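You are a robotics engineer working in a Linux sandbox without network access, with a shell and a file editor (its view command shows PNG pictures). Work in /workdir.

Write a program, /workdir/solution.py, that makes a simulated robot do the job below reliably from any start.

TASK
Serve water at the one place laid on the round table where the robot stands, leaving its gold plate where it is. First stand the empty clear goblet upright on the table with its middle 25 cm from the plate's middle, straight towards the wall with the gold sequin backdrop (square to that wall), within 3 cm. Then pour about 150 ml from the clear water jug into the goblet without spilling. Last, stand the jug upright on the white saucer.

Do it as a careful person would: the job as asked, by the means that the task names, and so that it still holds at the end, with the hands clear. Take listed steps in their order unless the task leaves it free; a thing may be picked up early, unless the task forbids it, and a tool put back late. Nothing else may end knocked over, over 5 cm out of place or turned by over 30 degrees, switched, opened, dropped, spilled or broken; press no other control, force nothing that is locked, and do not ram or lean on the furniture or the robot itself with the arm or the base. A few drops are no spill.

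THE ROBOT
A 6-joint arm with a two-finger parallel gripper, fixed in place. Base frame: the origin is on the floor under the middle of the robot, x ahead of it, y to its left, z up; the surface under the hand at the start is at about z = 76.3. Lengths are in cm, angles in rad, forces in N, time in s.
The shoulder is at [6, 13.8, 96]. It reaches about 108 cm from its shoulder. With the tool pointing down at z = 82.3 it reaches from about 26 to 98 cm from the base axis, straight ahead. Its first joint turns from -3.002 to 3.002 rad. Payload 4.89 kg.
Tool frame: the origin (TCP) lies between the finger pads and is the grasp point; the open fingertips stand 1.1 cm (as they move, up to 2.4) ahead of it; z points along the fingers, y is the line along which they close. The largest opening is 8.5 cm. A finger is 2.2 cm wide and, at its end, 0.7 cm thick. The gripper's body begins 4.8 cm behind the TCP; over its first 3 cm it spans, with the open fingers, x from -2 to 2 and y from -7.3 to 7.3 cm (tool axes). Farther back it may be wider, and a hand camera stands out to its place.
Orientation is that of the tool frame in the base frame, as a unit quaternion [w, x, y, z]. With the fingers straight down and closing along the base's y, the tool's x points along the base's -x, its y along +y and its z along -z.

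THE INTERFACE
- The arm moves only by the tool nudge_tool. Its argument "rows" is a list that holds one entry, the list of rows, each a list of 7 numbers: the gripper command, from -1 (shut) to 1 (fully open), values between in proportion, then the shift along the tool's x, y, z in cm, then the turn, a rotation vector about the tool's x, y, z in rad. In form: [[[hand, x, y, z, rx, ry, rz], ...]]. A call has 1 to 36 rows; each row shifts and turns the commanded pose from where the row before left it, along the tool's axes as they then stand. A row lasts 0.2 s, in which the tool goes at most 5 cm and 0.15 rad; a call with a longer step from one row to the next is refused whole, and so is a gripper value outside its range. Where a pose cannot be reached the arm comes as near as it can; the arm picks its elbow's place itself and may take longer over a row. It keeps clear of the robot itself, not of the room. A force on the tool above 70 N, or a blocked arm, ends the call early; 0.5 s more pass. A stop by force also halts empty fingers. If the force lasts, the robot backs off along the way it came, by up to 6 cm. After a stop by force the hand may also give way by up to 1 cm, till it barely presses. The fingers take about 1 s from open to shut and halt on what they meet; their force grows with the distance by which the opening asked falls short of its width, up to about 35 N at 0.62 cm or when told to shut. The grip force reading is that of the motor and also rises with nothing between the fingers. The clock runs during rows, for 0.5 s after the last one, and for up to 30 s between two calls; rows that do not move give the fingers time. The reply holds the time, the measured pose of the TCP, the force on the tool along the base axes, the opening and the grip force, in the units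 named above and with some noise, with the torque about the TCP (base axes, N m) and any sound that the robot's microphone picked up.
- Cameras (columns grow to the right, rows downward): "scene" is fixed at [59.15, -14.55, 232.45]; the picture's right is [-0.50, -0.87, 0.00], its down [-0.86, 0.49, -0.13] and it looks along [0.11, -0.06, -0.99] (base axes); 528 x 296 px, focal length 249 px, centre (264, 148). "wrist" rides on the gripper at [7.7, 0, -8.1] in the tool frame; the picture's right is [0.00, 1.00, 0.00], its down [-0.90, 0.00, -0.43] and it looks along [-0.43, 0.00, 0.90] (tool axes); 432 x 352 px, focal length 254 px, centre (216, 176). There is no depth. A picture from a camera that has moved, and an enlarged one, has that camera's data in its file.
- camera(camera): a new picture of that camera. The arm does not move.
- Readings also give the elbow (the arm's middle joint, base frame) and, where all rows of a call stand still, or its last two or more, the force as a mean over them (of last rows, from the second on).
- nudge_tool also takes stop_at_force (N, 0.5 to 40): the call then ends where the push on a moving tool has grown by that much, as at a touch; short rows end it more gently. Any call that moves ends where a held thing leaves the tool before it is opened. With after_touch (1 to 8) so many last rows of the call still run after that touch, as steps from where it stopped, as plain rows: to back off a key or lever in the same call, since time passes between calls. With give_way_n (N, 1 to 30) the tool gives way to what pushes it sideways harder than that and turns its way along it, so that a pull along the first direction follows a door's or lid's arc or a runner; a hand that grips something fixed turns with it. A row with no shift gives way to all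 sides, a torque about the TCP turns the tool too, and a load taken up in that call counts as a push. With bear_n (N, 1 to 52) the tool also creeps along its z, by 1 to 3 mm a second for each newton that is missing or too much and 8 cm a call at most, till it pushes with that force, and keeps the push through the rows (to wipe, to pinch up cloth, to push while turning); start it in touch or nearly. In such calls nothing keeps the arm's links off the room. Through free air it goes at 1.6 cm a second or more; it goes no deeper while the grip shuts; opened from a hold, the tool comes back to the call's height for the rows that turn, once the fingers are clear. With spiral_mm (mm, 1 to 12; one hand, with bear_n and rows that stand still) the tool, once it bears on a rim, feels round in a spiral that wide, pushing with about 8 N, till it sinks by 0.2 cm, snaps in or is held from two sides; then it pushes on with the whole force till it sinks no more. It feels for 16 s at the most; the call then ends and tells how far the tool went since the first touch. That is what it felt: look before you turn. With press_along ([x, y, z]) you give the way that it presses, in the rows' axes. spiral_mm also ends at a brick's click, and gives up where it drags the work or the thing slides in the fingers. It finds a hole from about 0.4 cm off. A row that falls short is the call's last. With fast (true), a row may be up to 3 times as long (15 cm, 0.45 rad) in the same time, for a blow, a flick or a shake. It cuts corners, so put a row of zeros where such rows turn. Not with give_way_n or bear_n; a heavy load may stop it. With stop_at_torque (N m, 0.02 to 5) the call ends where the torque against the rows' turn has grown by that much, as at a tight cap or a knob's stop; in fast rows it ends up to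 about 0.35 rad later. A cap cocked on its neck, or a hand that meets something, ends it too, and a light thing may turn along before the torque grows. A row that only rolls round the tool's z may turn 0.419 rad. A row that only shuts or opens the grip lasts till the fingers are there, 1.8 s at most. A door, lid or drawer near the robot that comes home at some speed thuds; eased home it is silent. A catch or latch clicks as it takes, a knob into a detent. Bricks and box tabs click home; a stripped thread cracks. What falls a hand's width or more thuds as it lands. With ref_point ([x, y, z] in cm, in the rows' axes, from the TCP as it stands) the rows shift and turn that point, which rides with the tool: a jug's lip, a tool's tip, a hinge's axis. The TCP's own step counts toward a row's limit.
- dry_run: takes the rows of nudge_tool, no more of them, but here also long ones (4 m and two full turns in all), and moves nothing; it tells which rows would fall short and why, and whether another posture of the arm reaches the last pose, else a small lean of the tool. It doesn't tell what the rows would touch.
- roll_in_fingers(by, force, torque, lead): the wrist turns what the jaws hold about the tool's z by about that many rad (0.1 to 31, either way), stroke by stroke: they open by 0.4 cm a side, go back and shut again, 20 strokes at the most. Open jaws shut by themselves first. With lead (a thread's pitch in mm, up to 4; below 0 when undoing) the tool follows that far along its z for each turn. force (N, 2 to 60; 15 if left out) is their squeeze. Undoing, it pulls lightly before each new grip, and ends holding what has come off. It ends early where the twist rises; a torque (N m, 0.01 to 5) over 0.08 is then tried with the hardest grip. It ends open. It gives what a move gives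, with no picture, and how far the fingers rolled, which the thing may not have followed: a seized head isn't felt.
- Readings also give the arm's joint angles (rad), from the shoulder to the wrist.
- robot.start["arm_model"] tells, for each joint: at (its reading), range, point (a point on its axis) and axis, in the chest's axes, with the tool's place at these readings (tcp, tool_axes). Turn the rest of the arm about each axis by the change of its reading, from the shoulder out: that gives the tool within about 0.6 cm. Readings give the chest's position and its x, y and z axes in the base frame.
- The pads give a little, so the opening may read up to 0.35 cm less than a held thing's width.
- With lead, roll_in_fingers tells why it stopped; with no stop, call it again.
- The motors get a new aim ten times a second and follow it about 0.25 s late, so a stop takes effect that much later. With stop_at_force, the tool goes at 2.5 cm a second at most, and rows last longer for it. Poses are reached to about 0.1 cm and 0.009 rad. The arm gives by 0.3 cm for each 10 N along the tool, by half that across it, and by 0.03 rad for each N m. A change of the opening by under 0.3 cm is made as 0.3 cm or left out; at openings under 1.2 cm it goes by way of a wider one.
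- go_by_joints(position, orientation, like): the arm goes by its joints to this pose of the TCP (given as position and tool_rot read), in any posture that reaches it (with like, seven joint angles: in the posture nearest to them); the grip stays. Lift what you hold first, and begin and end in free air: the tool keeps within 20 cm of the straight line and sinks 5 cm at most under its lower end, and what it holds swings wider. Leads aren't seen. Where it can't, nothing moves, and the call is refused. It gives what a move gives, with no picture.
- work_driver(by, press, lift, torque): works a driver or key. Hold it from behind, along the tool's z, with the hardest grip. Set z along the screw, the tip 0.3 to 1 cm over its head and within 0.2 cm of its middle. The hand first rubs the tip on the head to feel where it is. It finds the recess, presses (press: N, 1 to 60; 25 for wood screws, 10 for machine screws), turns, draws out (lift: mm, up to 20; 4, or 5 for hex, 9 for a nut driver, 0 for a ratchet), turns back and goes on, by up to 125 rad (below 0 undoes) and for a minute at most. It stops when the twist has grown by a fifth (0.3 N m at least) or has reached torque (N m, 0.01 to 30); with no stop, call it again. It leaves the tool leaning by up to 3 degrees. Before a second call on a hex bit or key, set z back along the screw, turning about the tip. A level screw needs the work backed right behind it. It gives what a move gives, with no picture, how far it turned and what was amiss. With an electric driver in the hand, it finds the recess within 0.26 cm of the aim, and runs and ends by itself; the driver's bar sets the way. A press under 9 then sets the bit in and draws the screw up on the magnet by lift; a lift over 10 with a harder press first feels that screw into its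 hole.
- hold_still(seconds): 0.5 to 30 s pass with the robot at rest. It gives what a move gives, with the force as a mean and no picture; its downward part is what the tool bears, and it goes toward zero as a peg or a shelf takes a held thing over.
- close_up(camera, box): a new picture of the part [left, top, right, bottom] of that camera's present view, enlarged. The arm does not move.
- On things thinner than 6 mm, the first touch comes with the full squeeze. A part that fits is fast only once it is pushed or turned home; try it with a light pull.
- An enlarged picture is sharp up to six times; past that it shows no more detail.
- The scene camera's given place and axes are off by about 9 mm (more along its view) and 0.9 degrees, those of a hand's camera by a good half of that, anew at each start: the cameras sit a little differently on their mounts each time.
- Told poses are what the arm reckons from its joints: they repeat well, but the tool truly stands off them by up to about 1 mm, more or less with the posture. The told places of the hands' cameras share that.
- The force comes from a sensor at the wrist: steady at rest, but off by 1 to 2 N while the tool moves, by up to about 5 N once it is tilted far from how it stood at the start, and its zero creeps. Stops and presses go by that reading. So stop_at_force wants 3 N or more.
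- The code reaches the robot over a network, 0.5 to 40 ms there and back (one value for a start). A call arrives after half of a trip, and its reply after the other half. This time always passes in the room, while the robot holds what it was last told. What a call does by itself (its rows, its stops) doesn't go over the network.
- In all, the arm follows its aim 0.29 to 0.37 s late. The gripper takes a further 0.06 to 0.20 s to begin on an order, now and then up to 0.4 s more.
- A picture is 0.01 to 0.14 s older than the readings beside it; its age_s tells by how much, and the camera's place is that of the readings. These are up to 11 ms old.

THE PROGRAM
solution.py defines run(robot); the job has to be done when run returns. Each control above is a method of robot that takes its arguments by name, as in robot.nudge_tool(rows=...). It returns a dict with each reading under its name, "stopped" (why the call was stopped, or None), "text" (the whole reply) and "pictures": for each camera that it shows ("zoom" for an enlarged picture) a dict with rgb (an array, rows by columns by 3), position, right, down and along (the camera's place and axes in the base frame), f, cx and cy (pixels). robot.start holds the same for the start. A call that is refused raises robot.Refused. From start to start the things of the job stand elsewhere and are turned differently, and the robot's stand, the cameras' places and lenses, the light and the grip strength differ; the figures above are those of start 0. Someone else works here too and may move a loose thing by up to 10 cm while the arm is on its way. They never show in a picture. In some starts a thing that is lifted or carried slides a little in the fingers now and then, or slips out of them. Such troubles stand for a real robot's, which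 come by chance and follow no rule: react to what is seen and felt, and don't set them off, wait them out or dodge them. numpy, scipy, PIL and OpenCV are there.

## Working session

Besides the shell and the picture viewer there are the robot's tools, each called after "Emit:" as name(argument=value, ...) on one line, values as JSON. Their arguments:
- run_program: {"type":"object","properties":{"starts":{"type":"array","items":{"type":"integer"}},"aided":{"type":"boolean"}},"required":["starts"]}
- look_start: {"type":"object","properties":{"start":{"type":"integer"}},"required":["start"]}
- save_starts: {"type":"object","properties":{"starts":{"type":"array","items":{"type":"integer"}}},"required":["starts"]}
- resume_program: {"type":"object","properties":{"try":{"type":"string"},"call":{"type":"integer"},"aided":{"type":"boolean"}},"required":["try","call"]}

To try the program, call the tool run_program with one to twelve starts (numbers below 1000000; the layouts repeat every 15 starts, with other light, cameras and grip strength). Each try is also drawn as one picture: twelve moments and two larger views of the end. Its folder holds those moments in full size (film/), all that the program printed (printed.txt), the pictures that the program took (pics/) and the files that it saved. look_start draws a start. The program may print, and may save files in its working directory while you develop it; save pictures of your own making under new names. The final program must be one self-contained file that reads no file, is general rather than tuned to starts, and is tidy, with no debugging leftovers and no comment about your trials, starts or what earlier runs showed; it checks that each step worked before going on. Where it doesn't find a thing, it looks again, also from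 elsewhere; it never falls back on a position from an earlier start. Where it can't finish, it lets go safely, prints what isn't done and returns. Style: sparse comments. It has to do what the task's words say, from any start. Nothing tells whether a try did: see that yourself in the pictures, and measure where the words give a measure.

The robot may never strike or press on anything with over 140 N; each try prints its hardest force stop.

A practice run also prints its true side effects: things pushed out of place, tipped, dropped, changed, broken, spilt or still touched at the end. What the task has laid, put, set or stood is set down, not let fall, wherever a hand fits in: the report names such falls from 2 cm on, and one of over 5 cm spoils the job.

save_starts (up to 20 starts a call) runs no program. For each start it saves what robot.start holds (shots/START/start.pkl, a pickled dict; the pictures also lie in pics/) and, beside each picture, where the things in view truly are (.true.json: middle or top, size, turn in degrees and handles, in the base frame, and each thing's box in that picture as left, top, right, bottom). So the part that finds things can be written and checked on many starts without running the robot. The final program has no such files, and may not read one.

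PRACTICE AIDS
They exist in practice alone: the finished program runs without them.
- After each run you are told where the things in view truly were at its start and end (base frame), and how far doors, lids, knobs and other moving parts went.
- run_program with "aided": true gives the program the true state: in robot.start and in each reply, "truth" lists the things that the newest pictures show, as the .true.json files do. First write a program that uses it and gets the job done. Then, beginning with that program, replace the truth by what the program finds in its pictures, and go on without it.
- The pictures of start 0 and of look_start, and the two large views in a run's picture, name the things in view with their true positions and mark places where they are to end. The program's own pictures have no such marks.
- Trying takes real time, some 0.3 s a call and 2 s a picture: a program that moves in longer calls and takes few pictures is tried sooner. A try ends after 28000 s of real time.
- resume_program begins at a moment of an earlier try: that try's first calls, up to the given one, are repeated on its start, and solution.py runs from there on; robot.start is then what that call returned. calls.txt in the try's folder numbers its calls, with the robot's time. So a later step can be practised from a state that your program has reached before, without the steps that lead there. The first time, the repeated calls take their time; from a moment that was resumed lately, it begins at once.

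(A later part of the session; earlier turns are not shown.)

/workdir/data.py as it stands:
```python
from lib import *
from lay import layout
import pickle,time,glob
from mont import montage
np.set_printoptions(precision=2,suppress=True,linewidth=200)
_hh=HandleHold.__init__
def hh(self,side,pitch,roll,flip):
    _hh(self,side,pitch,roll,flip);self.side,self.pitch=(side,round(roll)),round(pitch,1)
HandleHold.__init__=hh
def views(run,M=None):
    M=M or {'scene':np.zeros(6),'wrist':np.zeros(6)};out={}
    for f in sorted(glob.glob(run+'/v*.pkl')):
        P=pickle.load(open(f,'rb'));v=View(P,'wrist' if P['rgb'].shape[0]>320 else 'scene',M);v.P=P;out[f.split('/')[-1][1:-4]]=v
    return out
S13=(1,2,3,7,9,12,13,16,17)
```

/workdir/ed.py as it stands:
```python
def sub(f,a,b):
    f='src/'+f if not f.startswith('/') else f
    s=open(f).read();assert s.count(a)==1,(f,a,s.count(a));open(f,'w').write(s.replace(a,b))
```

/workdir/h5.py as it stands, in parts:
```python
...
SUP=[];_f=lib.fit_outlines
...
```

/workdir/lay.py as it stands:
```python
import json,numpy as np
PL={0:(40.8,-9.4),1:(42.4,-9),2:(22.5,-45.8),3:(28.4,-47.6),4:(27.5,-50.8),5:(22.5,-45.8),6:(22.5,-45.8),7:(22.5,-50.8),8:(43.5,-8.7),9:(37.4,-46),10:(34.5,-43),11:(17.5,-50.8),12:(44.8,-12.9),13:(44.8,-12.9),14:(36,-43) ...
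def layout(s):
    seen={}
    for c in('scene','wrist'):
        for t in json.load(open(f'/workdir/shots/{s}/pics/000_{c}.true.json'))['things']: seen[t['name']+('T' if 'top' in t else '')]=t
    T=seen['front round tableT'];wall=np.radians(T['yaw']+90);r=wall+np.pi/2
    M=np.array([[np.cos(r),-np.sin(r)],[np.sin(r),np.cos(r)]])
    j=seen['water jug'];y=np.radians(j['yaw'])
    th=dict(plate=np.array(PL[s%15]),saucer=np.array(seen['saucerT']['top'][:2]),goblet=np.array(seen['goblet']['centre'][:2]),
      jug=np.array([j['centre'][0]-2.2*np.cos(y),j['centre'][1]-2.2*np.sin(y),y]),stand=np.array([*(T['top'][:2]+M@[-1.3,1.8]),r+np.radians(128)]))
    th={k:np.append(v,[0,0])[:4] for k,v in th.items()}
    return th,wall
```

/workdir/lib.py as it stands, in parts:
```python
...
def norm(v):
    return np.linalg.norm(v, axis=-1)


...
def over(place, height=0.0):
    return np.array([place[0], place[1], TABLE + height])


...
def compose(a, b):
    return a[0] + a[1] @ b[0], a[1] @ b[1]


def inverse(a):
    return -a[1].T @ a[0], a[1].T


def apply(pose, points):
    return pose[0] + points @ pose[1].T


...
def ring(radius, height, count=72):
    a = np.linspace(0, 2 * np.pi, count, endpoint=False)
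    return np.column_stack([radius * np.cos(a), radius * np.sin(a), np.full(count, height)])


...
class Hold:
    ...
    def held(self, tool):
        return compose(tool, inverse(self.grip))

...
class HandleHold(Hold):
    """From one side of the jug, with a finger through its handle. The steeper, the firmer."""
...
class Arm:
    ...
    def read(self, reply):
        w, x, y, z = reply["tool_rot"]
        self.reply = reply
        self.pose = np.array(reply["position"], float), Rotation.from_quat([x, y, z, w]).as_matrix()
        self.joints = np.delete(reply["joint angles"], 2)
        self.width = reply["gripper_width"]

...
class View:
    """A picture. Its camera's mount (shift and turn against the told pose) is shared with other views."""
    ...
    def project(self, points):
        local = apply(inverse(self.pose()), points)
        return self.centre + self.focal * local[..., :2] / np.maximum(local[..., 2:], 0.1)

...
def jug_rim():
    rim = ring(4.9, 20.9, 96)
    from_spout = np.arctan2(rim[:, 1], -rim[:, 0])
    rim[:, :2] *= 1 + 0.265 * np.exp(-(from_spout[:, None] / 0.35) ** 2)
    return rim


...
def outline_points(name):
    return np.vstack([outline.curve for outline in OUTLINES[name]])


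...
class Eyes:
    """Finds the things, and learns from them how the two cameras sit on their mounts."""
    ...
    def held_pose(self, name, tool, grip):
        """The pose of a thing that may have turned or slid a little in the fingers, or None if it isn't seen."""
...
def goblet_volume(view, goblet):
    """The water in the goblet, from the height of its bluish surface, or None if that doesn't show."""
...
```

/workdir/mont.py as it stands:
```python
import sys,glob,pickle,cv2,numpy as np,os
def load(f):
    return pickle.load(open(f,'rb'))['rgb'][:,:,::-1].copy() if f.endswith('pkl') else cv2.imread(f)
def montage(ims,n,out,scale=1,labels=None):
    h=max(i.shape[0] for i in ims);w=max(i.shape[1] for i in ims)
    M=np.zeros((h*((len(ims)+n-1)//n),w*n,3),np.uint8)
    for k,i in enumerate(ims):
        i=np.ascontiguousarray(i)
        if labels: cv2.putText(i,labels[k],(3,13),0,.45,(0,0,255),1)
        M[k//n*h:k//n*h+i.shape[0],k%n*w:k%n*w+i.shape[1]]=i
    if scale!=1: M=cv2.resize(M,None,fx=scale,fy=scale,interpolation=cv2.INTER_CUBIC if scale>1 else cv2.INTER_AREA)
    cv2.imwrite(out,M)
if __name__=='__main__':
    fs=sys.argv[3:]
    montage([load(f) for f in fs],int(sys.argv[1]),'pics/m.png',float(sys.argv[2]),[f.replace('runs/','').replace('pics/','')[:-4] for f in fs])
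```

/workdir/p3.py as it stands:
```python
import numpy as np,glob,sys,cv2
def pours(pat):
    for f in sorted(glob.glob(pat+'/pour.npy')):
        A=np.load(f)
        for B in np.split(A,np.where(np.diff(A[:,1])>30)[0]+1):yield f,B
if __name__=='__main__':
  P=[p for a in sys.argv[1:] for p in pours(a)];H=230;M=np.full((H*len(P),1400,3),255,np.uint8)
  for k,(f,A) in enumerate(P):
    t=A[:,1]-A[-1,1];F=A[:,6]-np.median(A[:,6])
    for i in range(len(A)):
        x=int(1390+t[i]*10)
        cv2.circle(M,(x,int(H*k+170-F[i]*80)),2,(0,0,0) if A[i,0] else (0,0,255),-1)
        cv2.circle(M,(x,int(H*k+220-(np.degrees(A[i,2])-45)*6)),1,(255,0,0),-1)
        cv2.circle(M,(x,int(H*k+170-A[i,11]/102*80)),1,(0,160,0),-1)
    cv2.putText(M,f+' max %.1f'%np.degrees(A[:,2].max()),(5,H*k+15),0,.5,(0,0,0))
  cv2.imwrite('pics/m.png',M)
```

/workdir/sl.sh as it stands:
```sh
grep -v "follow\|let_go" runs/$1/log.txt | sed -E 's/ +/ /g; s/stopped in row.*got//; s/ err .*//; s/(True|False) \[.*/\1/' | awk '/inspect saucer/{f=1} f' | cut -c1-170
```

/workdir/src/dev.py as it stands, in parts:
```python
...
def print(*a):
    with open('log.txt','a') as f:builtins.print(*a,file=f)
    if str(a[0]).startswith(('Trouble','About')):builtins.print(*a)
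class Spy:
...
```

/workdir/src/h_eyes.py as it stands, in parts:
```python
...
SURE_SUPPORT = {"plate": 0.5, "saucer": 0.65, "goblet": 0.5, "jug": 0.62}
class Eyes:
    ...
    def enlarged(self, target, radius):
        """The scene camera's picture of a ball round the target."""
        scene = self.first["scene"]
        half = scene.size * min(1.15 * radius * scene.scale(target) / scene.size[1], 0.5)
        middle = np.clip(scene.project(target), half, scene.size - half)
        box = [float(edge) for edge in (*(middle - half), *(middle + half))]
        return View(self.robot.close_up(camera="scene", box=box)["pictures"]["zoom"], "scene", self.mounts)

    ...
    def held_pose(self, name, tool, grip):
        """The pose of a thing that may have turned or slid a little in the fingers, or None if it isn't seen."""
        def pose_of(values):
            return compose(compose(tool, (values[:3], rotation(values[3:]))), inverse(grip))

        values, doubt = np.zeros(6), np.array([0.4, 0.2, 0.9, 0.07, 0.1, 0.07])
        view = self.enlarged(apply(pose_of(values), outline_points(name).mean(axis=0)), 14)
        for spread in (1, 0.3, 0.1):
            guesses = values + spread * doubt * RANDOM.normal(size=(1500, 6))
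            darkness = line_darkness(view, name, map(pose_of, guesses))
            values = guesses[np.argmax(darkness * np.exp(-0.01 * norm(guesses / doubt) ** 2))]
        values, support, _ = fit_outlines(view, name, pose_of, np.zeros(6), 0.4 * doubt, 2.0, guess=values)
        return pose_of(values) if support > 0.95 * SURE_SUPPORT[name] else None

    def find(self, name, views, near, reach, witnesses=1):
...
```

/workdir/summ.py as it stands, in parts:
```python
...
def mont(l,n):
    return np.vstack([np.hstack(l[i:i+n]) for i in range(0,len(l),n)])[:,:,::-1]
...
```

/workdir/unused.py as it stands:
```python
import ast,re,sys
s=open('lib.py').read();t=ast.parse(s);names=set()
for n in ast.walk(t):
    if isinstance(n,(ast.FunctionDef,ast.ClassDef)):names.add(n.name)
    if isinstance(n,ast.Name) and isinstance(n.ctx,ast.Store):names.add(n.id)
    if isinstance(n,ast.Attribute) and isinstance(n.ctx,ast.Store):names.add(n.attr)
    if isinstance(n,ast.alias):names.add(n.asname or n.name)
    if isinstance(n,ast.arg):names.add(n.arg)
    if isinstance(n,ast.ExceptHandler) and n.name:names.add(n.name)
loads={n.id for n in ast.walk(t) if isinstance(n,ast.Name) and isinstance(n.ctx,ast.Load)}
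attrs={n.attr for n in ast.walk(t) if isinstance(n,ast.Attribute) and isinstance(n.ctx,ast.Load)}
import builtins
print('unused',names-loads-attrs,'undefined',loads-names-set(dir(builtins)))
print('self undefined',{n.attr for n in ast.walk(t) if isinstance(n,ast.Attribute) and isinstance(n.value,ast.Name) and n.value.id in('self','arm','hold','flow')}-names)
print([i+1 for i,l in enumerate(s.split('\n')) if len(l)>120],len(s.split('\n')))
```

```bash
cd /workdir && sh sl.sh 031_start20 | sed -E 's/F \[[^]]*\]//' | grep -v volume; cat > h6.py <<'E'
from h5 import *
from PIL import Image
fs=[]
for d in sys.argv[1:]:
    takes=[(int(a),int(b),float(c),float(e)) for a,b,c,e in re.findall(r'\[(\d+) t=\d+\] take jug \((-?1), (\d)\) ([\d.]+)',open(d+'/log.txt').read())]
    for f in sorted(glob.glob(d+'/v*scene_watch_load-jug.pkl'))[:12]:
        n=int(f.split('/')[-1][1:4]);P=pickle.load(open(f,'rb'))
        for t in takes:
            if 0<=t[0]-n<2:h=HandleHold(t[1],t[3],t[2]/3*np.pi,1)
        v=View(P,'scene',P['mounts']);e=Eyes.__new__(Eyes);e.enlarged=lambda *a:v
        im=P['rgb'].copy()
        for u in v.project(apply(h.held(P['tool']),jug_rim()[::4])):cv2.circle(im,tuple(np.rint(u).astype(int)),1,(255,0,0),-1)
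        p=e.held_pose('jug',P['tool'],h.grip)
        if p:
            h.grip=compose(inverse(p),P['tool'])
            for u in v.project(apply(p,jug_rim()[::4])):cv2.circle(im,tuple(np.rint(u).astype(int)),1,(0,200,0),-1)
        fs.append(f'/tmp/{d[-2:]}_{n}_{SUP[-1]*100:.0f}.png');Image.fromarray(im[:,84:444]).save(fs[-1])
import os;os.system(f'python3 mont.py 5 1 '+' '.join(fs))
E
python3 h6.py runs/031_start20
```

```text
[44 t=70] inspect saucer [ 50.52 -34.07 0. 0. ]
[48 t=74] inspect jug [ 69.31 -51.66 1.83 0. ]
[50 t=81] swing [-1.17 0.47 1.77 1.5 0.26 -0.92] [-0. 0. -0.01 -0.01 0. -0.01] [ 0.01 -0.01 -0.02]
[54 t=87] seen_in_place jug True True
[57 t=90] seen_in_place jug True True
[62 t=102] watch_load jug w 1.44  slide [0.15 0.14 0.52] [-2. 0.1] tilt 40.5 roll 1.8
[62 t=102] take jug (-1, 3) 0.7999999999999999 1 1.44
 load not seen
[65 t=110] watch_load jug w 1.44  slide [0.15 0.14 0.52] [-1.9 0.2] tilt 46.0 roll -0.1
[65 t=110] clear_view goblet scene True
[67 t=110] seen_in_place goblet False False
 load not seen
[70 t=118] watch_load jug w 1.44  slide [0.15 0.14 0.52] [-1.9 0.2] tilt 45.7 roll 0.2
[70 t=118] clear_view goblet wrist True
[72 t=118] seen_in_place goblet True True
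 load not seen
[75 t=125] watch_load jug w 1.44  slide [0.15 0.14 0.52] [-1.9 0.2] tilt 45.8 roll 0.2
[77 t=125] seen_in_place goblet False False
 load not seen
[102 t=151] watch_load jug w 1.44  slide [0.15 0.14 0.52] [-1.6 0.2] tilt 54.3 roll 0.0
 load not seen
[124 t=173] watch_load jug w 1.44  slide [0.15 0.14 0.52] [-1.3 0.2] tilt 63.0 roll -0.1
 load not seen
[146 t=196] watch_load jug w 1.44  slide [0.15 0.14 0.52] [-1. 0.2] tilt 71.6 roll -0.0
 load not seen
[177 t=233] watch_load jug w 1.44  slide [0.15 0.14 0.52] [-1.9 0.2] tilt 46.1 roll 0.1
[177 t=233] pour served 151 max tilt 77.9
 load not seen
[180 t=239] watch_load jug w 1.44  slide [0.15 0.14 0.52] [-2. 0.2] tilt 41.6 roll -0.0
[180 t=239] clear_view saucer scene True
[182 t=239] seen_in_place saucer True True
 load not seen
[185 t=243] watch_load jug w 1.44  slide [0.15 0.14 0.52] [-2.1 0.2] tilt 40.3 roll -0.1
[187 t=243] seen_in_place saucer True True
 stop@ 191  [0.8, 0.1, -10.0] 1.44
[197 t=268] inspect jug [ 50.62 -34.37 -0.01 1.2 ]
[200 t=281] swing [-1.71 0.24 2.07 0.62 -0.26 -0.31] [0. 0. 0. 0.02 0. 0.02] [0.04 0. 0.01]
[205 t=290] swing [-1.78 0.6 1.5 0.55 0.26 0.1 ] [ 0. 0. -0. 0. 0. 0.] [-0.03 0. 0.01]
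[208 t=295] water_in_goblet 154.0
About 154 ml served.
```

View /workdir/pics/m.png

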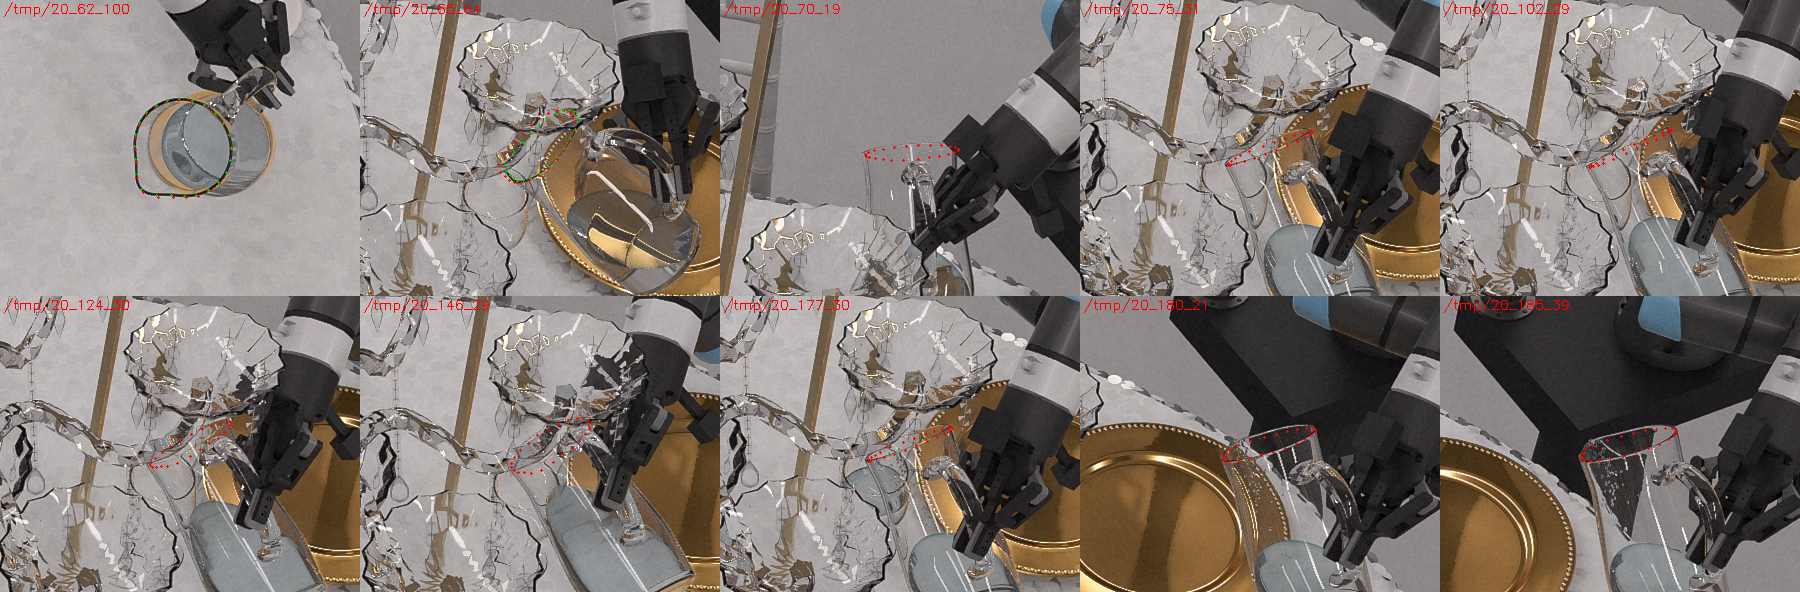

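```bash
cd /workdir && cat > h7.py <<'E'
from h5 import *
def job(d):
    takes=[(int(a),int(b),float(c),float(e)) for a,b,c,e in re.findall(r'\[(\d+) t=\d+\] take jug \((-?1), (\d)\) ([\d.]+)',open(d+'/log.txt').read())]
    out=[]
    for f in sorted(glob.glob(d+'/v*scene_watch_load-jug.pkl')):
        n=int(f.split('/')[-1][1:4]);P=pickle.load(open(f,'rb'));first=False
        if P['width']<1:continue
        for t in takes:
            if 0<=t[0]-n<2:h=HandleHold(t[1],t[3],t[2]/3*np.pi,1);first=True
        e=Eyes.__new__(Eyes);e.enlarged=lambda *a:View(P,'scene',P['mounts'])
        old=h.held(P['tool']);p=e.held_pose('jug',P['tool'],h.grip)
        if not p:continue
        h.grip=compose(inverse(p),P['tool']);j=norm(apply(p,jug_rim())-apply(old,jug_rim())).max()
        t=P['truth'].get('jug');err=[norm(apply(x,np.array([2.2,0,10.5]))-t['centre']) for x in(old,p)] if t else []
        if SUP[-1]<.6+.2*j:out.append('%s %d %s sup %.2f jump %.1f %s'%(d[5:],n,'first'*first,SUP[-1],j,np.round(err,1)))
    return out
if __name__=='__main__':
  D=[d for a in sys.argv[1:] for d in sorted(glob.glob(a)) if 'take jug (' in open(d+'/log.txt').read()]
  with Pool(2) as p:
    for o in p.imap(job,D):
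        for l in o:print(l)
E
OMP_NUM_THREADS=1 OPENBLAS_NUM_THREADS=1 python3 h7.py 'runs/02[89]*' 'runs/03[0-3]*'
```

```text
028_start19 67  sup 0.59 jump 0.2 [0.3 0.3]
028_start20 78  sup 0.80 jump 1.3 [0.8 0.3]
028_start20 143 first sup 0.68 jump 2.2 [1.4 0.5]
028_start20 147  sup 0.67 jump 0.9 [0.5 0.2]
028_start20 252  sup 0.62 jump 0.1 [0.1 0.1]
028_start20 256  sup 0.71 jump 0.8 [0.4 0.2]
028_start20 262  sup 0.62 jump 0.3 [0.1 0.2]
028_start21 63 first sup 0.93 jump 2.4 [1.3 0.3]
028_start4 63 first sup 0.92 jump 1.7 [1.1 0.3]
028_start4 170  sup 0.80 jump 1.4 [0.4 0.3]
028_start4 174  sup 0.71 jump 0.7 [0.8 0.2]
029_start4 87 first sup 0.90 jump 1.6 [1.  0.3]
030_start30 188  sup 0.96 jump 1.9 []
030_start35 118  sup 0.69 jump 1.0 []
030_start35 218  sup 0.62 jump 1.1 []
030_start37 84 first sup 0.85 jump 2.0 []
031_start20 65  sup 0.64 jump 2.1 []
031_start37 83 first sup 0.93 jump 1.9 []
031_start42 110  sup 0.62 jump 1.3 []
031_start42 144 first sup 0.81 jump 1.5 []
031_start42 188  sup 0.68 jump 0.5 []
031_start42 223 first sup 0.80 jump 1.5 []
031_start52 201  sup 0.82 jump 1.4 []
032_start42 66 first sup 1.00 jump 2.1 [1.2 0.4]
032_start42 185  sup 0.68 jump 0.4 [0.4 0.2]
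032_start42 212 first sup 0.80 jump 2.0 [1.2 0.5]
033_start12 132 first sup 0.89 jump 1.8 [1.  0.3]
033_start12 336  sup 0.74 jump 1.1 [0.2 0.5]
033_start2 361 first sup 0.76 jump 0.8 [0.6 0.3]
033_start3 158  sup 0.69 jump 0.7 [0.5 0.4]
033_start3 198 first sup 0.71 jump 1.7 [1.1 0.3]
033_start9 163 first sup 0.78 jump 0.9 [0.5 0.3]
033_start9 347 first sup 0.77 jump 1.3 [0.5 0.3]
```

```bash
cd /workdir && cat > /tmp/e.py <<'E'
import sys;sys.path.insert(0,'/workdir')
from ed import sub
sub('h_eyes.py','''        return pose_of(values) if support > 0.95 * SURE_SUPPORT[name] else None
''','''        surprise = norm(apply(pose_of(values), outline_points(name)) - expected).max()
        return pose_of(values) if support > SURE_SUPPORT[name] * (0.95 + 0.1 * surprise) else None
''')
sub('h_eyes.py','''        view = self.enlarged(apply(pose_of(values), outline_points(name).mean(axis=0)), 14)
''','''        expected = apply(pose_of(values), outline_points(name))
        view = self.enlarged(expected.mean(axis=0), 14)
''')
sub('dev.py',"if str(a[0]).startswith(('Trouble','About'))","if str(a[0]).startswith(('Trouble','About')) or 'leant' in str(a)")
E
python3 /tmp/e.py; sh mk.sh x10; python3 unused.py
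```

```text
unused {'run', '_'} undefined set()
self undefined set()
[] 1479
```

Emit:
run_program(starts=[1,10,4,6,7,5,8,11,13,14], aided=true)

```text
start 1: the program ran to its end; ended at 677 s after 448 calls; force stops 0; side effects: none; picture: runs/036_start1/film.png
truly, at the start (base frame, cm): goblet middle [77.8, -17.0, 83.7], turned -135.0 degrees; front round table top [95.5, -38.9, 76.3], turned -135.0 degrees; water jug middle [81.2, 15.3, 86.8], turned 38.0 degrees; saucer top [58.0, 12.7, 76.9], turned -135.0 degrees; charger plate middle [42.4, -9.0, 77.2], turned -135.0 degrees; flat-topped centrepiece stand middle [93.3, -38.6, 133.3], turned -97.0 degrees
truly, at the end (base frame, cm): goblet middle [63.1, -23.3, 83.7], turned -135.0 degrees; front round table top [95.5, -38.9, 76.3], turned -135.0 degrees; water jug middle [58.3, 15.2, 88.1], turned 77.0 degrees; charger plate middle [42.4, -9.0, 77.2], turned -135.0 degrees; flat-topped centrepiece stand middle [93.3, -38.6, 133.3], turned -97.0 degrees
truly, parts that move: flat-topped stand chandelier turns from -35 (shut) to 35 (open) degrees: 0 at the start, 0 to 0 on the way, 0 at the end
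Trouble: the goblet has been moved
Trouble: lost
Trouble: the jug has been moved
Trouble: the goblet has been moved
Trouble: the saucer has been moved
About 158 ml served.

start 10: the program ran to its end; ended at 522 s after 303 calls; force stops 0; side effects: goblet tipped; picture: runs/036_start10/film.png
truly, at the start (base frame, cm): goblet middle [43.0, -72.0, 83.7], turned 180.0 degrees; front round table top [40.0, -100.0, 76.3], turned 180.0 degrees; water jug middle [60.0, -60.4, 86.8], turned -90.0 degrees; saucer top [63.4, -36.4, 76.9], turned 72.0 degrees; charger plate middle [34.5, -43.0, 77.2], turned -180.0 degrees; saucer middle [63.4, -36.4, 77.3], turned 72.0 degrees
truly, at the end (base frame, cm): goblet middle [39.5, -75.2, 80.0], turned -147.0 degrees; front round table top [40.0, -100.0, 76.3], turned 180.0 degrees; water jug middle [65.2, -56.0, 86.8], turned -113.0 degrees; saucer top [63.4, -36.4, 76.9], turned 72.0 degrees; charger plate middle [34.5, -43.0, 77.2], turned -180.0 degrees; saucer middle [63.4, -36.4, 77.3], turned 72.0 degrees
truly, parts that move: flat-topped stand chandelier turns from -35 (shut) to 35 (open) degrees: 0 at the start, 0 to 0 on the way, 0 at the end
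Trouble: the goblet has been moved
Trouble: lost
Trouble: the jug has been moved
Trouble: the goblet is not to be seen in its place
Trouble: not found: goblet
Trouble: not found: goblet
Trouble: not found: goblet
Trouble: not found: goblet
About 0 ml served. Not done: stand the goblet beyond the plate. Not done: pour the water. Not done: stand the jug on the saucer.

start 4: the program ran to its end; ended at 582 s after 411 calls; force stops 0; side effects: none; picture: runs/036_start4/film.png
truly, at the start (base frame, cm): goblet middle [48.0, -77.0, 83.7], turned 180.0 degrees; front round table top [45.0, -105.0, 76.3], turned 180.0 degrees; water jug middle [76.1, -56.3, 86.8], turned 3.0 degrees; saucer top [55.8, -39.9, 76.9], turned 71.0 degrees
truly, at the end (base frame, cm): goblet middle [31.8, -75.6, 83.7], turned -180.0 degrees; front round table top [45.0, -105.0, 76.3], turned 180.0 degrees; water jug middle [56.8, -38.0, 88.0], turned 63.0 degrees
truly, parts that move: flat-topped stand chandelier turns from -35 (shut) to 35 (open) degrees: 0 at the start, 0 to 0 on the way, 0 at the end
Trouble: the goblet has been moved
Trouble: lost
Trouble: the jug has been moved
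Trouble: the goblet has been moved
Trouble: the saucer has been moved
About 159 ml served.

start 6: the program ran to its end; ended at 587 s after 407 calls; force stops 0; side effects: none; picture: runs/036_start6/film.png
truly, at the start (base frame, cm): goblet middle [43.0, -72.0, 83.7], turned 180.0 degrees; front round table top [40.0, -100.0, 76.3], turned 180.0 degrees; water jug middle [69.5, -47.6, 86.8], turned 7.0 degrees; saucer top [50.4, -31.5, 76.9], turned -94.0 degrees; charger plate middle [22.5, -45.8, 77.2], turned -180.0 degrees
truly, at the end (base frame, cm): goblet middle [26.5, -70.5, 83.7], turned 178.0 degrees; front round table top [40.0, -100.0, 76.3], turned 180.0 degrees; water jug middle [51.7, -29.3, 88.1], turned 55.0 degrees; charger plate middle [22.5, -45.8, 77.2], turned -180.0 degrees; fork middle [-4.8, -56.4, 77.1], turned -33.0 degrees
truly, parts that move: flat-topped stand chandelier turns from -35 (shut) to 35 (open) degrees: 0 at the start, 0 to 0 on the way, 0 at the end
Trouble: the goblet has been moved
Trouble: lost
Trouble: the jug has been moved
Trouble: the goblet has been moved
Trouble: the saucer has been moved
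About 156 ml served.

start 7: the program ran to its end; ended at 584 s after 401 calls; force stops 0; side effects: none; picture: runs/036_start7/film.png
truly, at the start (base frame, cm): goblet middle [43.0, -77.0, 83.7], turned 180.0 degrees; front round table top [40.0, -105.0, 76.3], turned 180.0 degrees; water jug middle [51.5, -52.7, 86.8], turned -24.0 degrees; saucer top [72.1, -46.0, 76.9], turned 86.0 degrees; fork middle [-4.8, -61.4, 77.1], turned -33.0 degrees
truly, at the end (base frame, cm): goblet middle [26.5, -75.5, 83.7], turned 176.0 degrees; front round table top [40.0, -105.0, 76.3], turned 180.0 degrees; water jug middle [74.3, -44.9, 88.1], turned 23.0 degrees; fork middle [-4.8, -61.4, 77.1], turned -33.0 degrees
truly, parts that move: flat-topped stand chandelier turns from -35 (shut) to 35 (open) degrees: 0 at the start, 0 to 0 on the way, 0 at the end
Trouble: the goblet has been moved
Trouble: lost
Trouble: the jug has been moved
Trouble: the goblet has been moved
Trouble: the saucer has been moved
About 141 ml served.

start 5: the program ran to its end; ended at 574 s after 400 calls; force stops 0; side effects: none; picture: runs/036_start5/film.png
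truly, at the start (base frame, cm): goblet middle [43.0, -72.0, 83.7], turned 180.0 degrees; front round table top [40.0, -100.0, 76.3], turned 180.0 degrees; water jug middle [68.7, -49.4, 86.8], turned 104.0 degrees; saucer top [50.5, -34.1, 76.9], turned -95.0 degrees
truly, at the end (base frame, cm): goblet middle [27.0, -70.4, 83.7], turned 172.0 degrees; front round table top [40.0, -100.0, 76.3], turned 180.0 degrees; water jug middle [52.6, -33.1, 88.2], turned 26.0 degrees
truly, parts that move: flat-topped stand chandelier turns from -35 (shut) to 35 (open) degrees: 0 at the start, 0 to 0 on the way, 0 at the end
Trouble: the goblet has been moved
Trouble: lost
Trouble: the jug has been moved
Trouble: the goblet has been moved
Trouble: the saucer has been moved
About 161 ml served.

start 8: the program ran to its end; ended at 622 s after 431 calls; force stops 0; side effects: none; picture: runs/036_start8/film.png
truly, at the start (base frame, cm): goblet middle [77.8, -17.0, 83.7], turned -135.0 degrees; front round table top [95.5, -38.9, 76.3], turned -135.0 degrees; water jug middle [81.6, 3.3, 86.8], turned -45.0 degrees; saucer top [67.5, 21.6, 76.9], turned -128.0 degrees; charger plate middle [43.5, -8.7, 77.2], turned -135.0 degrees
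truly, at the end (base frame, cm): goblet middle [64.1, -23.0, 83.7], turned -127.0 degrees; front round table top [95.5, -38.9, 76.3], turned -135.0 degrees; water jug middle [65.7, 20.8, 88.1], turned -155.0 degrees; charger plate middle [43.5, -8.7, 77.2], turned -135.0 degrees
truly, parts that move: flat-topped stand chandelier turns from -35 (shut) to 35 (open) degrees: 0 at the start, 0 to 0 on the way, 0 at the end
Trouble: the goblet has been moved
Trouble: lost
Trouble: the jug has been moved
Trouble: the goblet has been moved
Trouble: the saucer has been moved
About 177 ml served.

start 11: the program ran to its end; ended at 588 s after 414 calls; force stops 0; side effects: none; picture: runs/036_start11/film.png
truly, at the start (base frame, cm): goblet middle [38.0, -77.0, 83.7], turned 180.0 degrees; front round table top [35.0, -105.0, 76.3], turned 180.0 degrees; water jug middle [60.0, -55.3, 86.8], turned 92.0 degrees; saucer top [44.7, -45.9, 76.9], turned 1.0 degrees
truly, at the end (base frame, cm): goblet middle [21.7, -75.5, 83.7], turned 164.0 degrees; front round table top [35.0, -105.0, 76.3], turned 180.0 degrees; water jug middle [46.8, -44.9, 88.2], turned 22.0 degrees
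truly, parts that move: flat-topped stand chandelier turns from -35 (shut) to 35 (open) degrees: 0 at the start, 0 to 0 on the way, 0 at the end
Trouble: the goblet has been moved
Trouble: lost
Trouble: the jug has been moved
Trouble: the goblet has been moved
Trouble: the saucer has been moved
About 157 ml served.

start 13: the program ran to its end; ended at 661 s after 437 calls; force stops 0; side effects: none; picture: runs/036_start13/film.png
truly, at the start (base frame, cm): goblet middle [77.8, -17.0, 83.7], turned -135.0 degrees; front round table top [95.5, -38.9, 76.3], turned -135.0 degrees; water jug middle [81.6, 3.2, 86.8], turned -45.0 degrees; saucer top [62.7, 19.4, 76.9], turned -58.0 degrees
truly, at the end (base frame, cm): goblet middle [65.2, -27.4, 83.7], turned -138.0 degrees; front round table top [95.5, -38.9, 76.3], turned -135.0 degrees; water jug middle [62.3, 17.1, 88.1], turned -98.0 degrees; saucer top [62.7, 19.5, 76.9], turned -58.0 degrees
truly, parts that move: flat-topped stand chandelier turns from -35 (shut) to 35 (open) degrees: 0 at the start, 0 to 0 on the way, 0 at the end
Trouble: the arm fell short of its aim
Trouble: the arm fell short of its aim
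Trouble: lost
Trouble: the jug has been moved
Trouble: the goblet has been moved
Trouble: the saucer has been moved
About 171 ml served.

start 14: the program ran to its end; ended at 676 s after 446 calls; force stops 0; side effects: none; picture: runs/036_start14/film.png
truly, at the start (base frame, cm): goblet middle [48.0, -72.0, 83.7], turned 180.0 degrees; front round table top [45.0, -100.0, 76.3], turned 180.0 degrees; water jug middle [65.0, -60.4, 86.8], turned -90.0 degrees; saucer top [65.6, -36.9, 76.9], turned 91.0 degrees; saucer middle [65.6, -36.9, 77.3], turned 91.0 degrees
truly, at the end (base frame, cm): goblet middle [38.8, -66.8, 83.7], turned -144.0 degrees; front round table top [45.0, -100.0, 76.3], turned 180.0 degrees; water jug middle [63.5, -35.8, 88.1], turned 162.0 degrees; saucer middle [65.8, -36.9, 77.3], turned 90.0 degrees
truly, parts that move: flat-topped stand chandelier turns from -35 (shut) to 35 (open) degrees: 0 at the start, 0 to 0 on the way, 0 at the end
Trouble: the goblet has been moved
Trouble: lost
Trouble: the jug has been moved
Trouble: the goblet has been moved
Trouble: the saucer has been moved
About 187 ml served.
```

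```bash
cd /workdir && for s in 1 4 5 6 7 8 11 13 14; do echo "== $s $(grep -h 'pour served\|  volume' runs/036_start$s/log.txt | sed -E 's/\[.*\]//' | tr '\n' ' ') $(grep 'inspect goblet' runs/036_start$s/log.txt | tail -3 | sed 's/.*err//' | tr '\n' ' ')"; done; python3 p3.py runs/036_start8 runs/036_start13 runs/036_start14 runs/036_start7;  grep -v "follow\|let_go" runs/036_start10/log.txt | sed -E 's/ +/ /g; s/stopped in row.*got//; s/F \[[^]]*\]//' | cut -c1-190 | awk '/take jug/{f=1} f' | head -20
```

```text
== 1  pour served 153 max tilt 80.1    volume 158    volume 158   [0.05 0.03 0.  ]  [0.06 0.04 0.  ]  [0.06 0.08 0.  ] 
== 4  pour served 152 max tilt 78.1    volume 158    volume 160   [-0.03 -0.09  0.  ]  [-0.05 -0.1   0.  ]  [-0.07 -0.09  0.  ] 
== 5  pour served 151 max tilt 77.7    volume 156    volume 166   [0.08 0.21 0.  ]  [0.06 0.23 0.  ]  [0.06 0.29 0.  ] 
== 6  pour served 156 max tilt 76.8    volume 152    volume 160   [ 0.11 -0.03  0.  ]  [ 0.11 -0.01  0.  ]  [ 0.03 -0.01  0.  ] 
== 7  pour served 152 max tilt 76.1    volume 144    volume 138   [-0.12  0.01  0.  ]  [-0.12  0.01  0.  ]  [-0.11  0.02  0.  ] 
== 8  pour served 157 max tilt 77.8    volume 174    volume 180   [0.02 0.05 0.  ]  [0.03 0.05 0.  ]  [0.02 0.15 0.  ] 
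== 11  pour served 152 max tilt 79.2    volume 154    volume 160   [-0.09  0.05  0.  ]  [-0.1   0.07  0.  ]  [-0.03  0.01  0.  ] 
== 13  pour served 157 max tilt 80.1    volume 170    volume 172   [ 0.11 -0.09  0.  ]  [ 0.11 -0.1   0.  ]  [ 0.07 -0.1   0.  ] 
== 14  pour served 156 max tilt 78.3    volume 186    volume 188   [ 0.02 -0.09  0.  ]  [ 0.03 -0.07  0.  ]  [ 0.08 -0.05  0.  ] 
[121 t=181] take jug (1, 0) 0.6 1 1.43
FAULT goblet [7.37 0.92 0. 0. ]
!!MOVED goblet [34.6, -68.1, 83.7] -179.0 [35.2, -69.1, 84.1] -178.0 9 call 122
!!MOVED goblet [35.2, -69.1, 84.1] -178.0 [39.7, -75.5, 80.4] -146.0 88 call 123
[125 t=192] watch_load jug w 1.43  slide [-0.11 0.04 0.08] [0.7 1.3] tilt 45.4 roll 1.9 ERR [ 0.38 -0.16 0.08] tilt 45 46 yaw 1
[125 t=192] clear_view goblet scene True
[127 t=192] seen_in_place goblet False False [2.36 8.01 0. ]
[130 t=197] watch_load jug w 1.43  slide [-0.13 0.05 0.06] [0.4 1.4] tilt 45.4 roll -0.6 ERR [ 0.34 -0.03 0.06] tilt 45 46 yaw 0
[130 t=197] clear_view goblet wrist True
[132 t=197] seen_in_place goblet False False [2.36 8.01 0. ]
Trouble: the goblet is not to be seen in its place
[135 t=199] watch_load jug w 1.43  slide [-0.13 0.06 0.08] [0.4 1.5] tilt 45.4 roll -0.4 ERR [ 0.32 -0.07 0.04] tilt 45 46 yaw 0
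[138 t=222] watch_load jug w 1.43  slide [-0.15 0.15 0.12] [0.1 1.5] tilt 40.2 roll -0.9 ERR [0.19 0.17 0.08] tilt 40 41 yaw 0
 stop@ 142  [-4.9, 1.8, -7.5] 1.43
[144 t=237] free_hand
[148 t=242] inspect plate [ 34.45 -42.93 0. 0. ] err [ 34.45 -42.93 0. 0. ]
[163 t=271] swing [-1.11 -0.03 1.61 -0.04 -0.27 -0.78] [-0. -0. 0. 0.01 0. 0.01] [-0.03 -0.04 -0.02]
Trouble: not found: goblet
[182 t=303] free_hand
[186 t=308] inspect plate [ 34.44 -42.93 0. 0. ] err [ 34.44 -42.93 0. 0. ]
```

View /workdir/pics/m.png

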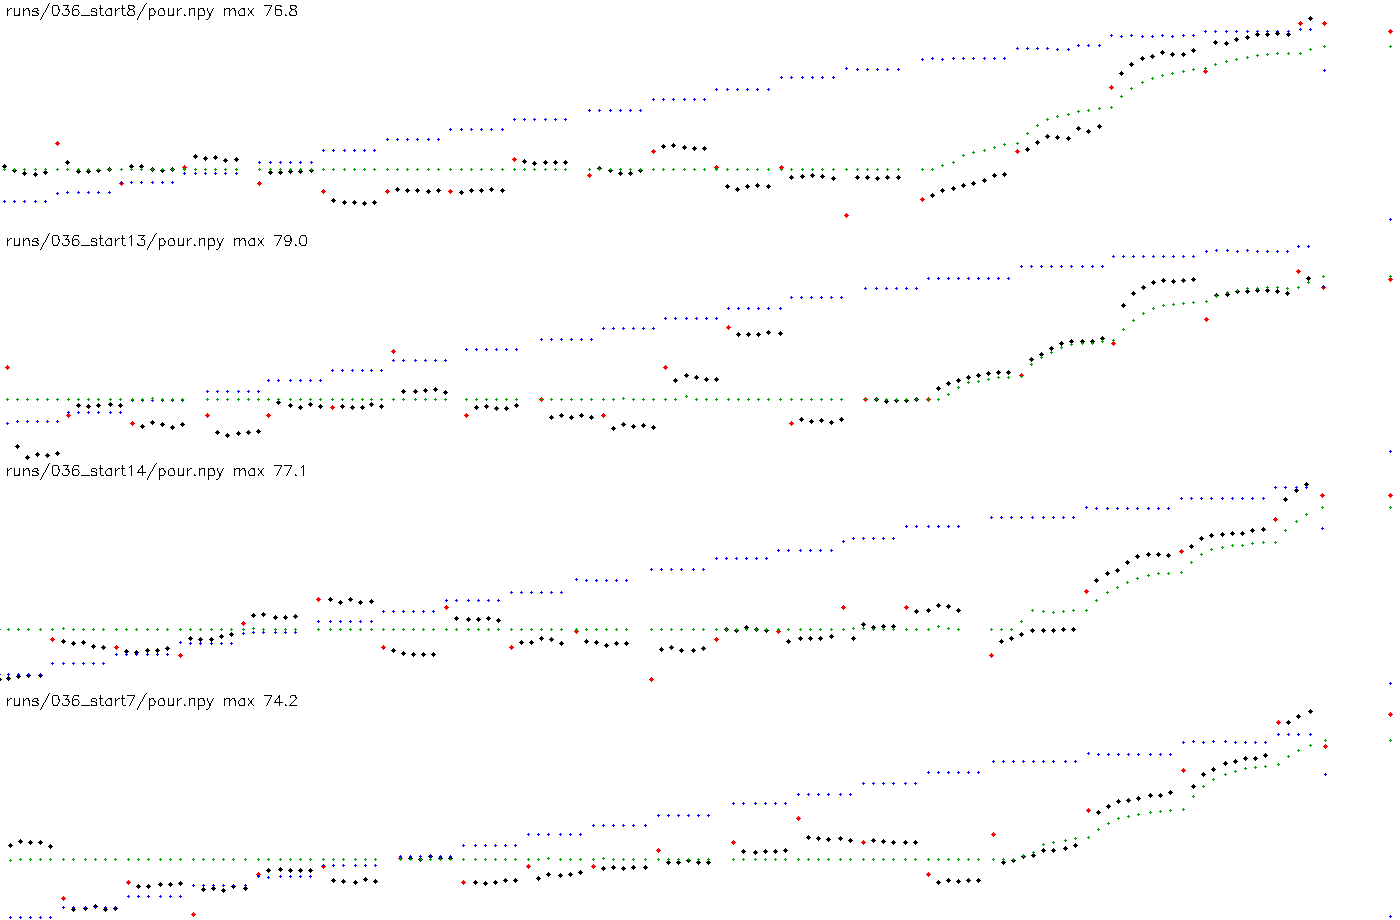

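```bash
cd /workdir && cat > l4.py <<'E'
from data import *
import sys,os
from PIL import Image
fs=[]
for d in sys.argv[1:]:
  for f in sorted(glob.glob(d+'/v*water_in_goblet*pkl'))[:2]:
    P=pickle.load(open(f,'rb'));v=View(P,'wrist',P['mounts']);g=P['things']['goblet'];vol=goblet_volume(v,g)
    c=v.project(over(g,9)).astype(int);S=3;x0,y0=max(c[0]-65,0),max(c[1]-95,0)
    im=cv2.resize(P['rgb'][y0:y0+185,x0:x0+130],None,fx=S,fy=S,interpolation=cv2.INTER_CUBIC)
    def draw(pts,col):
        for u in v.project(over(g)+pts):cv2.circle(im,tuple(np.rint((u-[x0,y0]+.5)*S-.5).astype(int)),1,col,-1)
    draw(ring(3.63,14.75,16),(255,0,0));draw(ring(3.25,.15,16),(255,0,0));draw(ring(3.6,11,16),(0,160,0))
    fs.append(f'/tmp/{d[-2:]}_{len(fs)}_{vol}.png');Image.fromarray(im).save(fs[-1])
print(P['truth'].get('goblet'))
os.system(f'python3 mont.py 4 1 '+' '.join(fs))
E
python3 l4.py runs/036_start14 runs/036_start8 runs/036_start7 runs/031_start32
```

```text
None
```

View /workdir/pics/m.png

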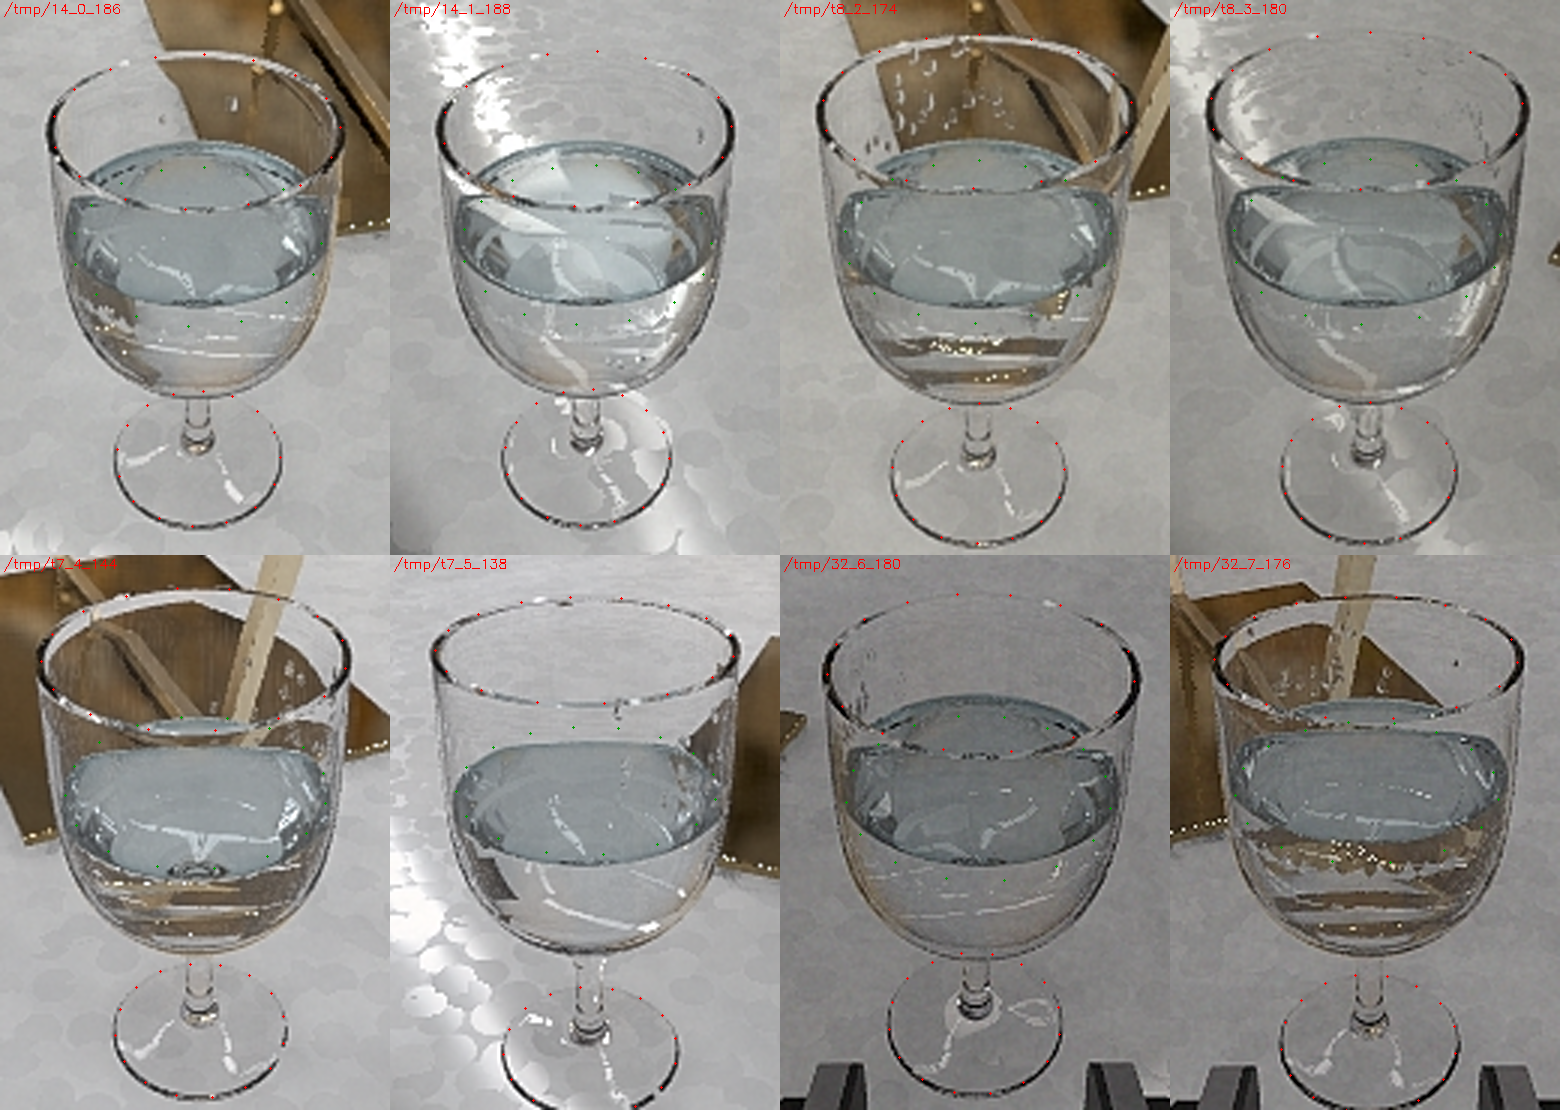

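```bash
cd /workdir && ls && ls src && cat mk.sh && wc -l src/*.py && cat p6.py
```

```text
a.txt
b.txt
data.py
ed.py
h3.py
h4.py
h5.py
h6.py
h7.py
k0.py
k1.py
k10.py
k11.py
k2.py
k3.py
k4.py
k5.py
k6.py
k7.py
k8.py
k9.py
l1.py
l2.py
l3.py
l4.py
lay.py
lg.sh
lib.py
mk.sh
mont.py
old
p1.py
p2.py
p3.py
p4.py
p5.py
p6.py
p7.py
pics
rect.py
runs
s1.py
shots
sl.sh
solution.py
src
src_031
src_bak028
start0
summ.py
t.py
t10.py
t11.py
t12.py
t13.py
t2.py
t3.py
t4.py
t5.py
t6.py
t7.py
t8.py
t9.py
unused.py
a_core.py
b_things.py
c_plan.py
d_arm.py
dev.py
e_view.py
f_outline.py
g_fit.py
h_eyes.py
i_water.py
j_job.py
x1.py
x10.py
x11.py
x2.py
x3.py
x4.py
x5.py
x6.py
x7.py
x8.py
x9.py
cd /workdir; cat src/[a-k]_*.py > lib.py
if [ "$1" = final ]; then cp lib.py solution.py; else cat lib.py src/dev.py ${1:+src/$1.py} > solution.py; fi; python3 -c "import solution"
  198 src/a_core.py
   24 src/b_things.py
  294 src/c_plan.py
  112 src/d_arm.py
  104 src/dev.py
  105 src/e_view.py
   56 src/f_outline.py
   95 src/g_fit.py
  140 src/h_eyes.py
   67 src/i_water.py
  387 src/j_job.py
   32 src/x1.py
   35 src/x10.py
   10 src/x11.py
   17 src/x2.py
   26 src/x3.py
   29 src/x4.py
   17 src/x5.py
   13 src/x6.py
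    9 src/x7.py
    7 src/x8.py
   11 src/x9.py
 1788 total
import numpy as np,sys,re
from p3 import pours
np.set_printoptions(precision=2,suppress=True,linewidth=200)
for f,A in [p for a in sys.argv[1:] for p in pours(a)]:
    if A.shape[1]<13 or len(A)<40:continue
    d1=[];d2=[]
    for i in range(len(A)-3):
        if A[i,0]==0 and A[i+1:i+4,0].all() and A[i,2]<A[:,2].max()-.13:
            F=102*A[i+1:i+4,4:7];d1+=[F[1]-F[0],F[2]-F[1]];d2+=[F[2]-F[0]]
    v=re.findall(r'volume (\w+)',open(f.replace('pour.npy','log.txt')).read())
    print(f[5:-9],len(d2),1.48*np.median(np.abs(d1),0),np.std(d1,0),np.std(d2,0),np.mean(d2,0),'est %.0f'%A[-1,11],v)
```

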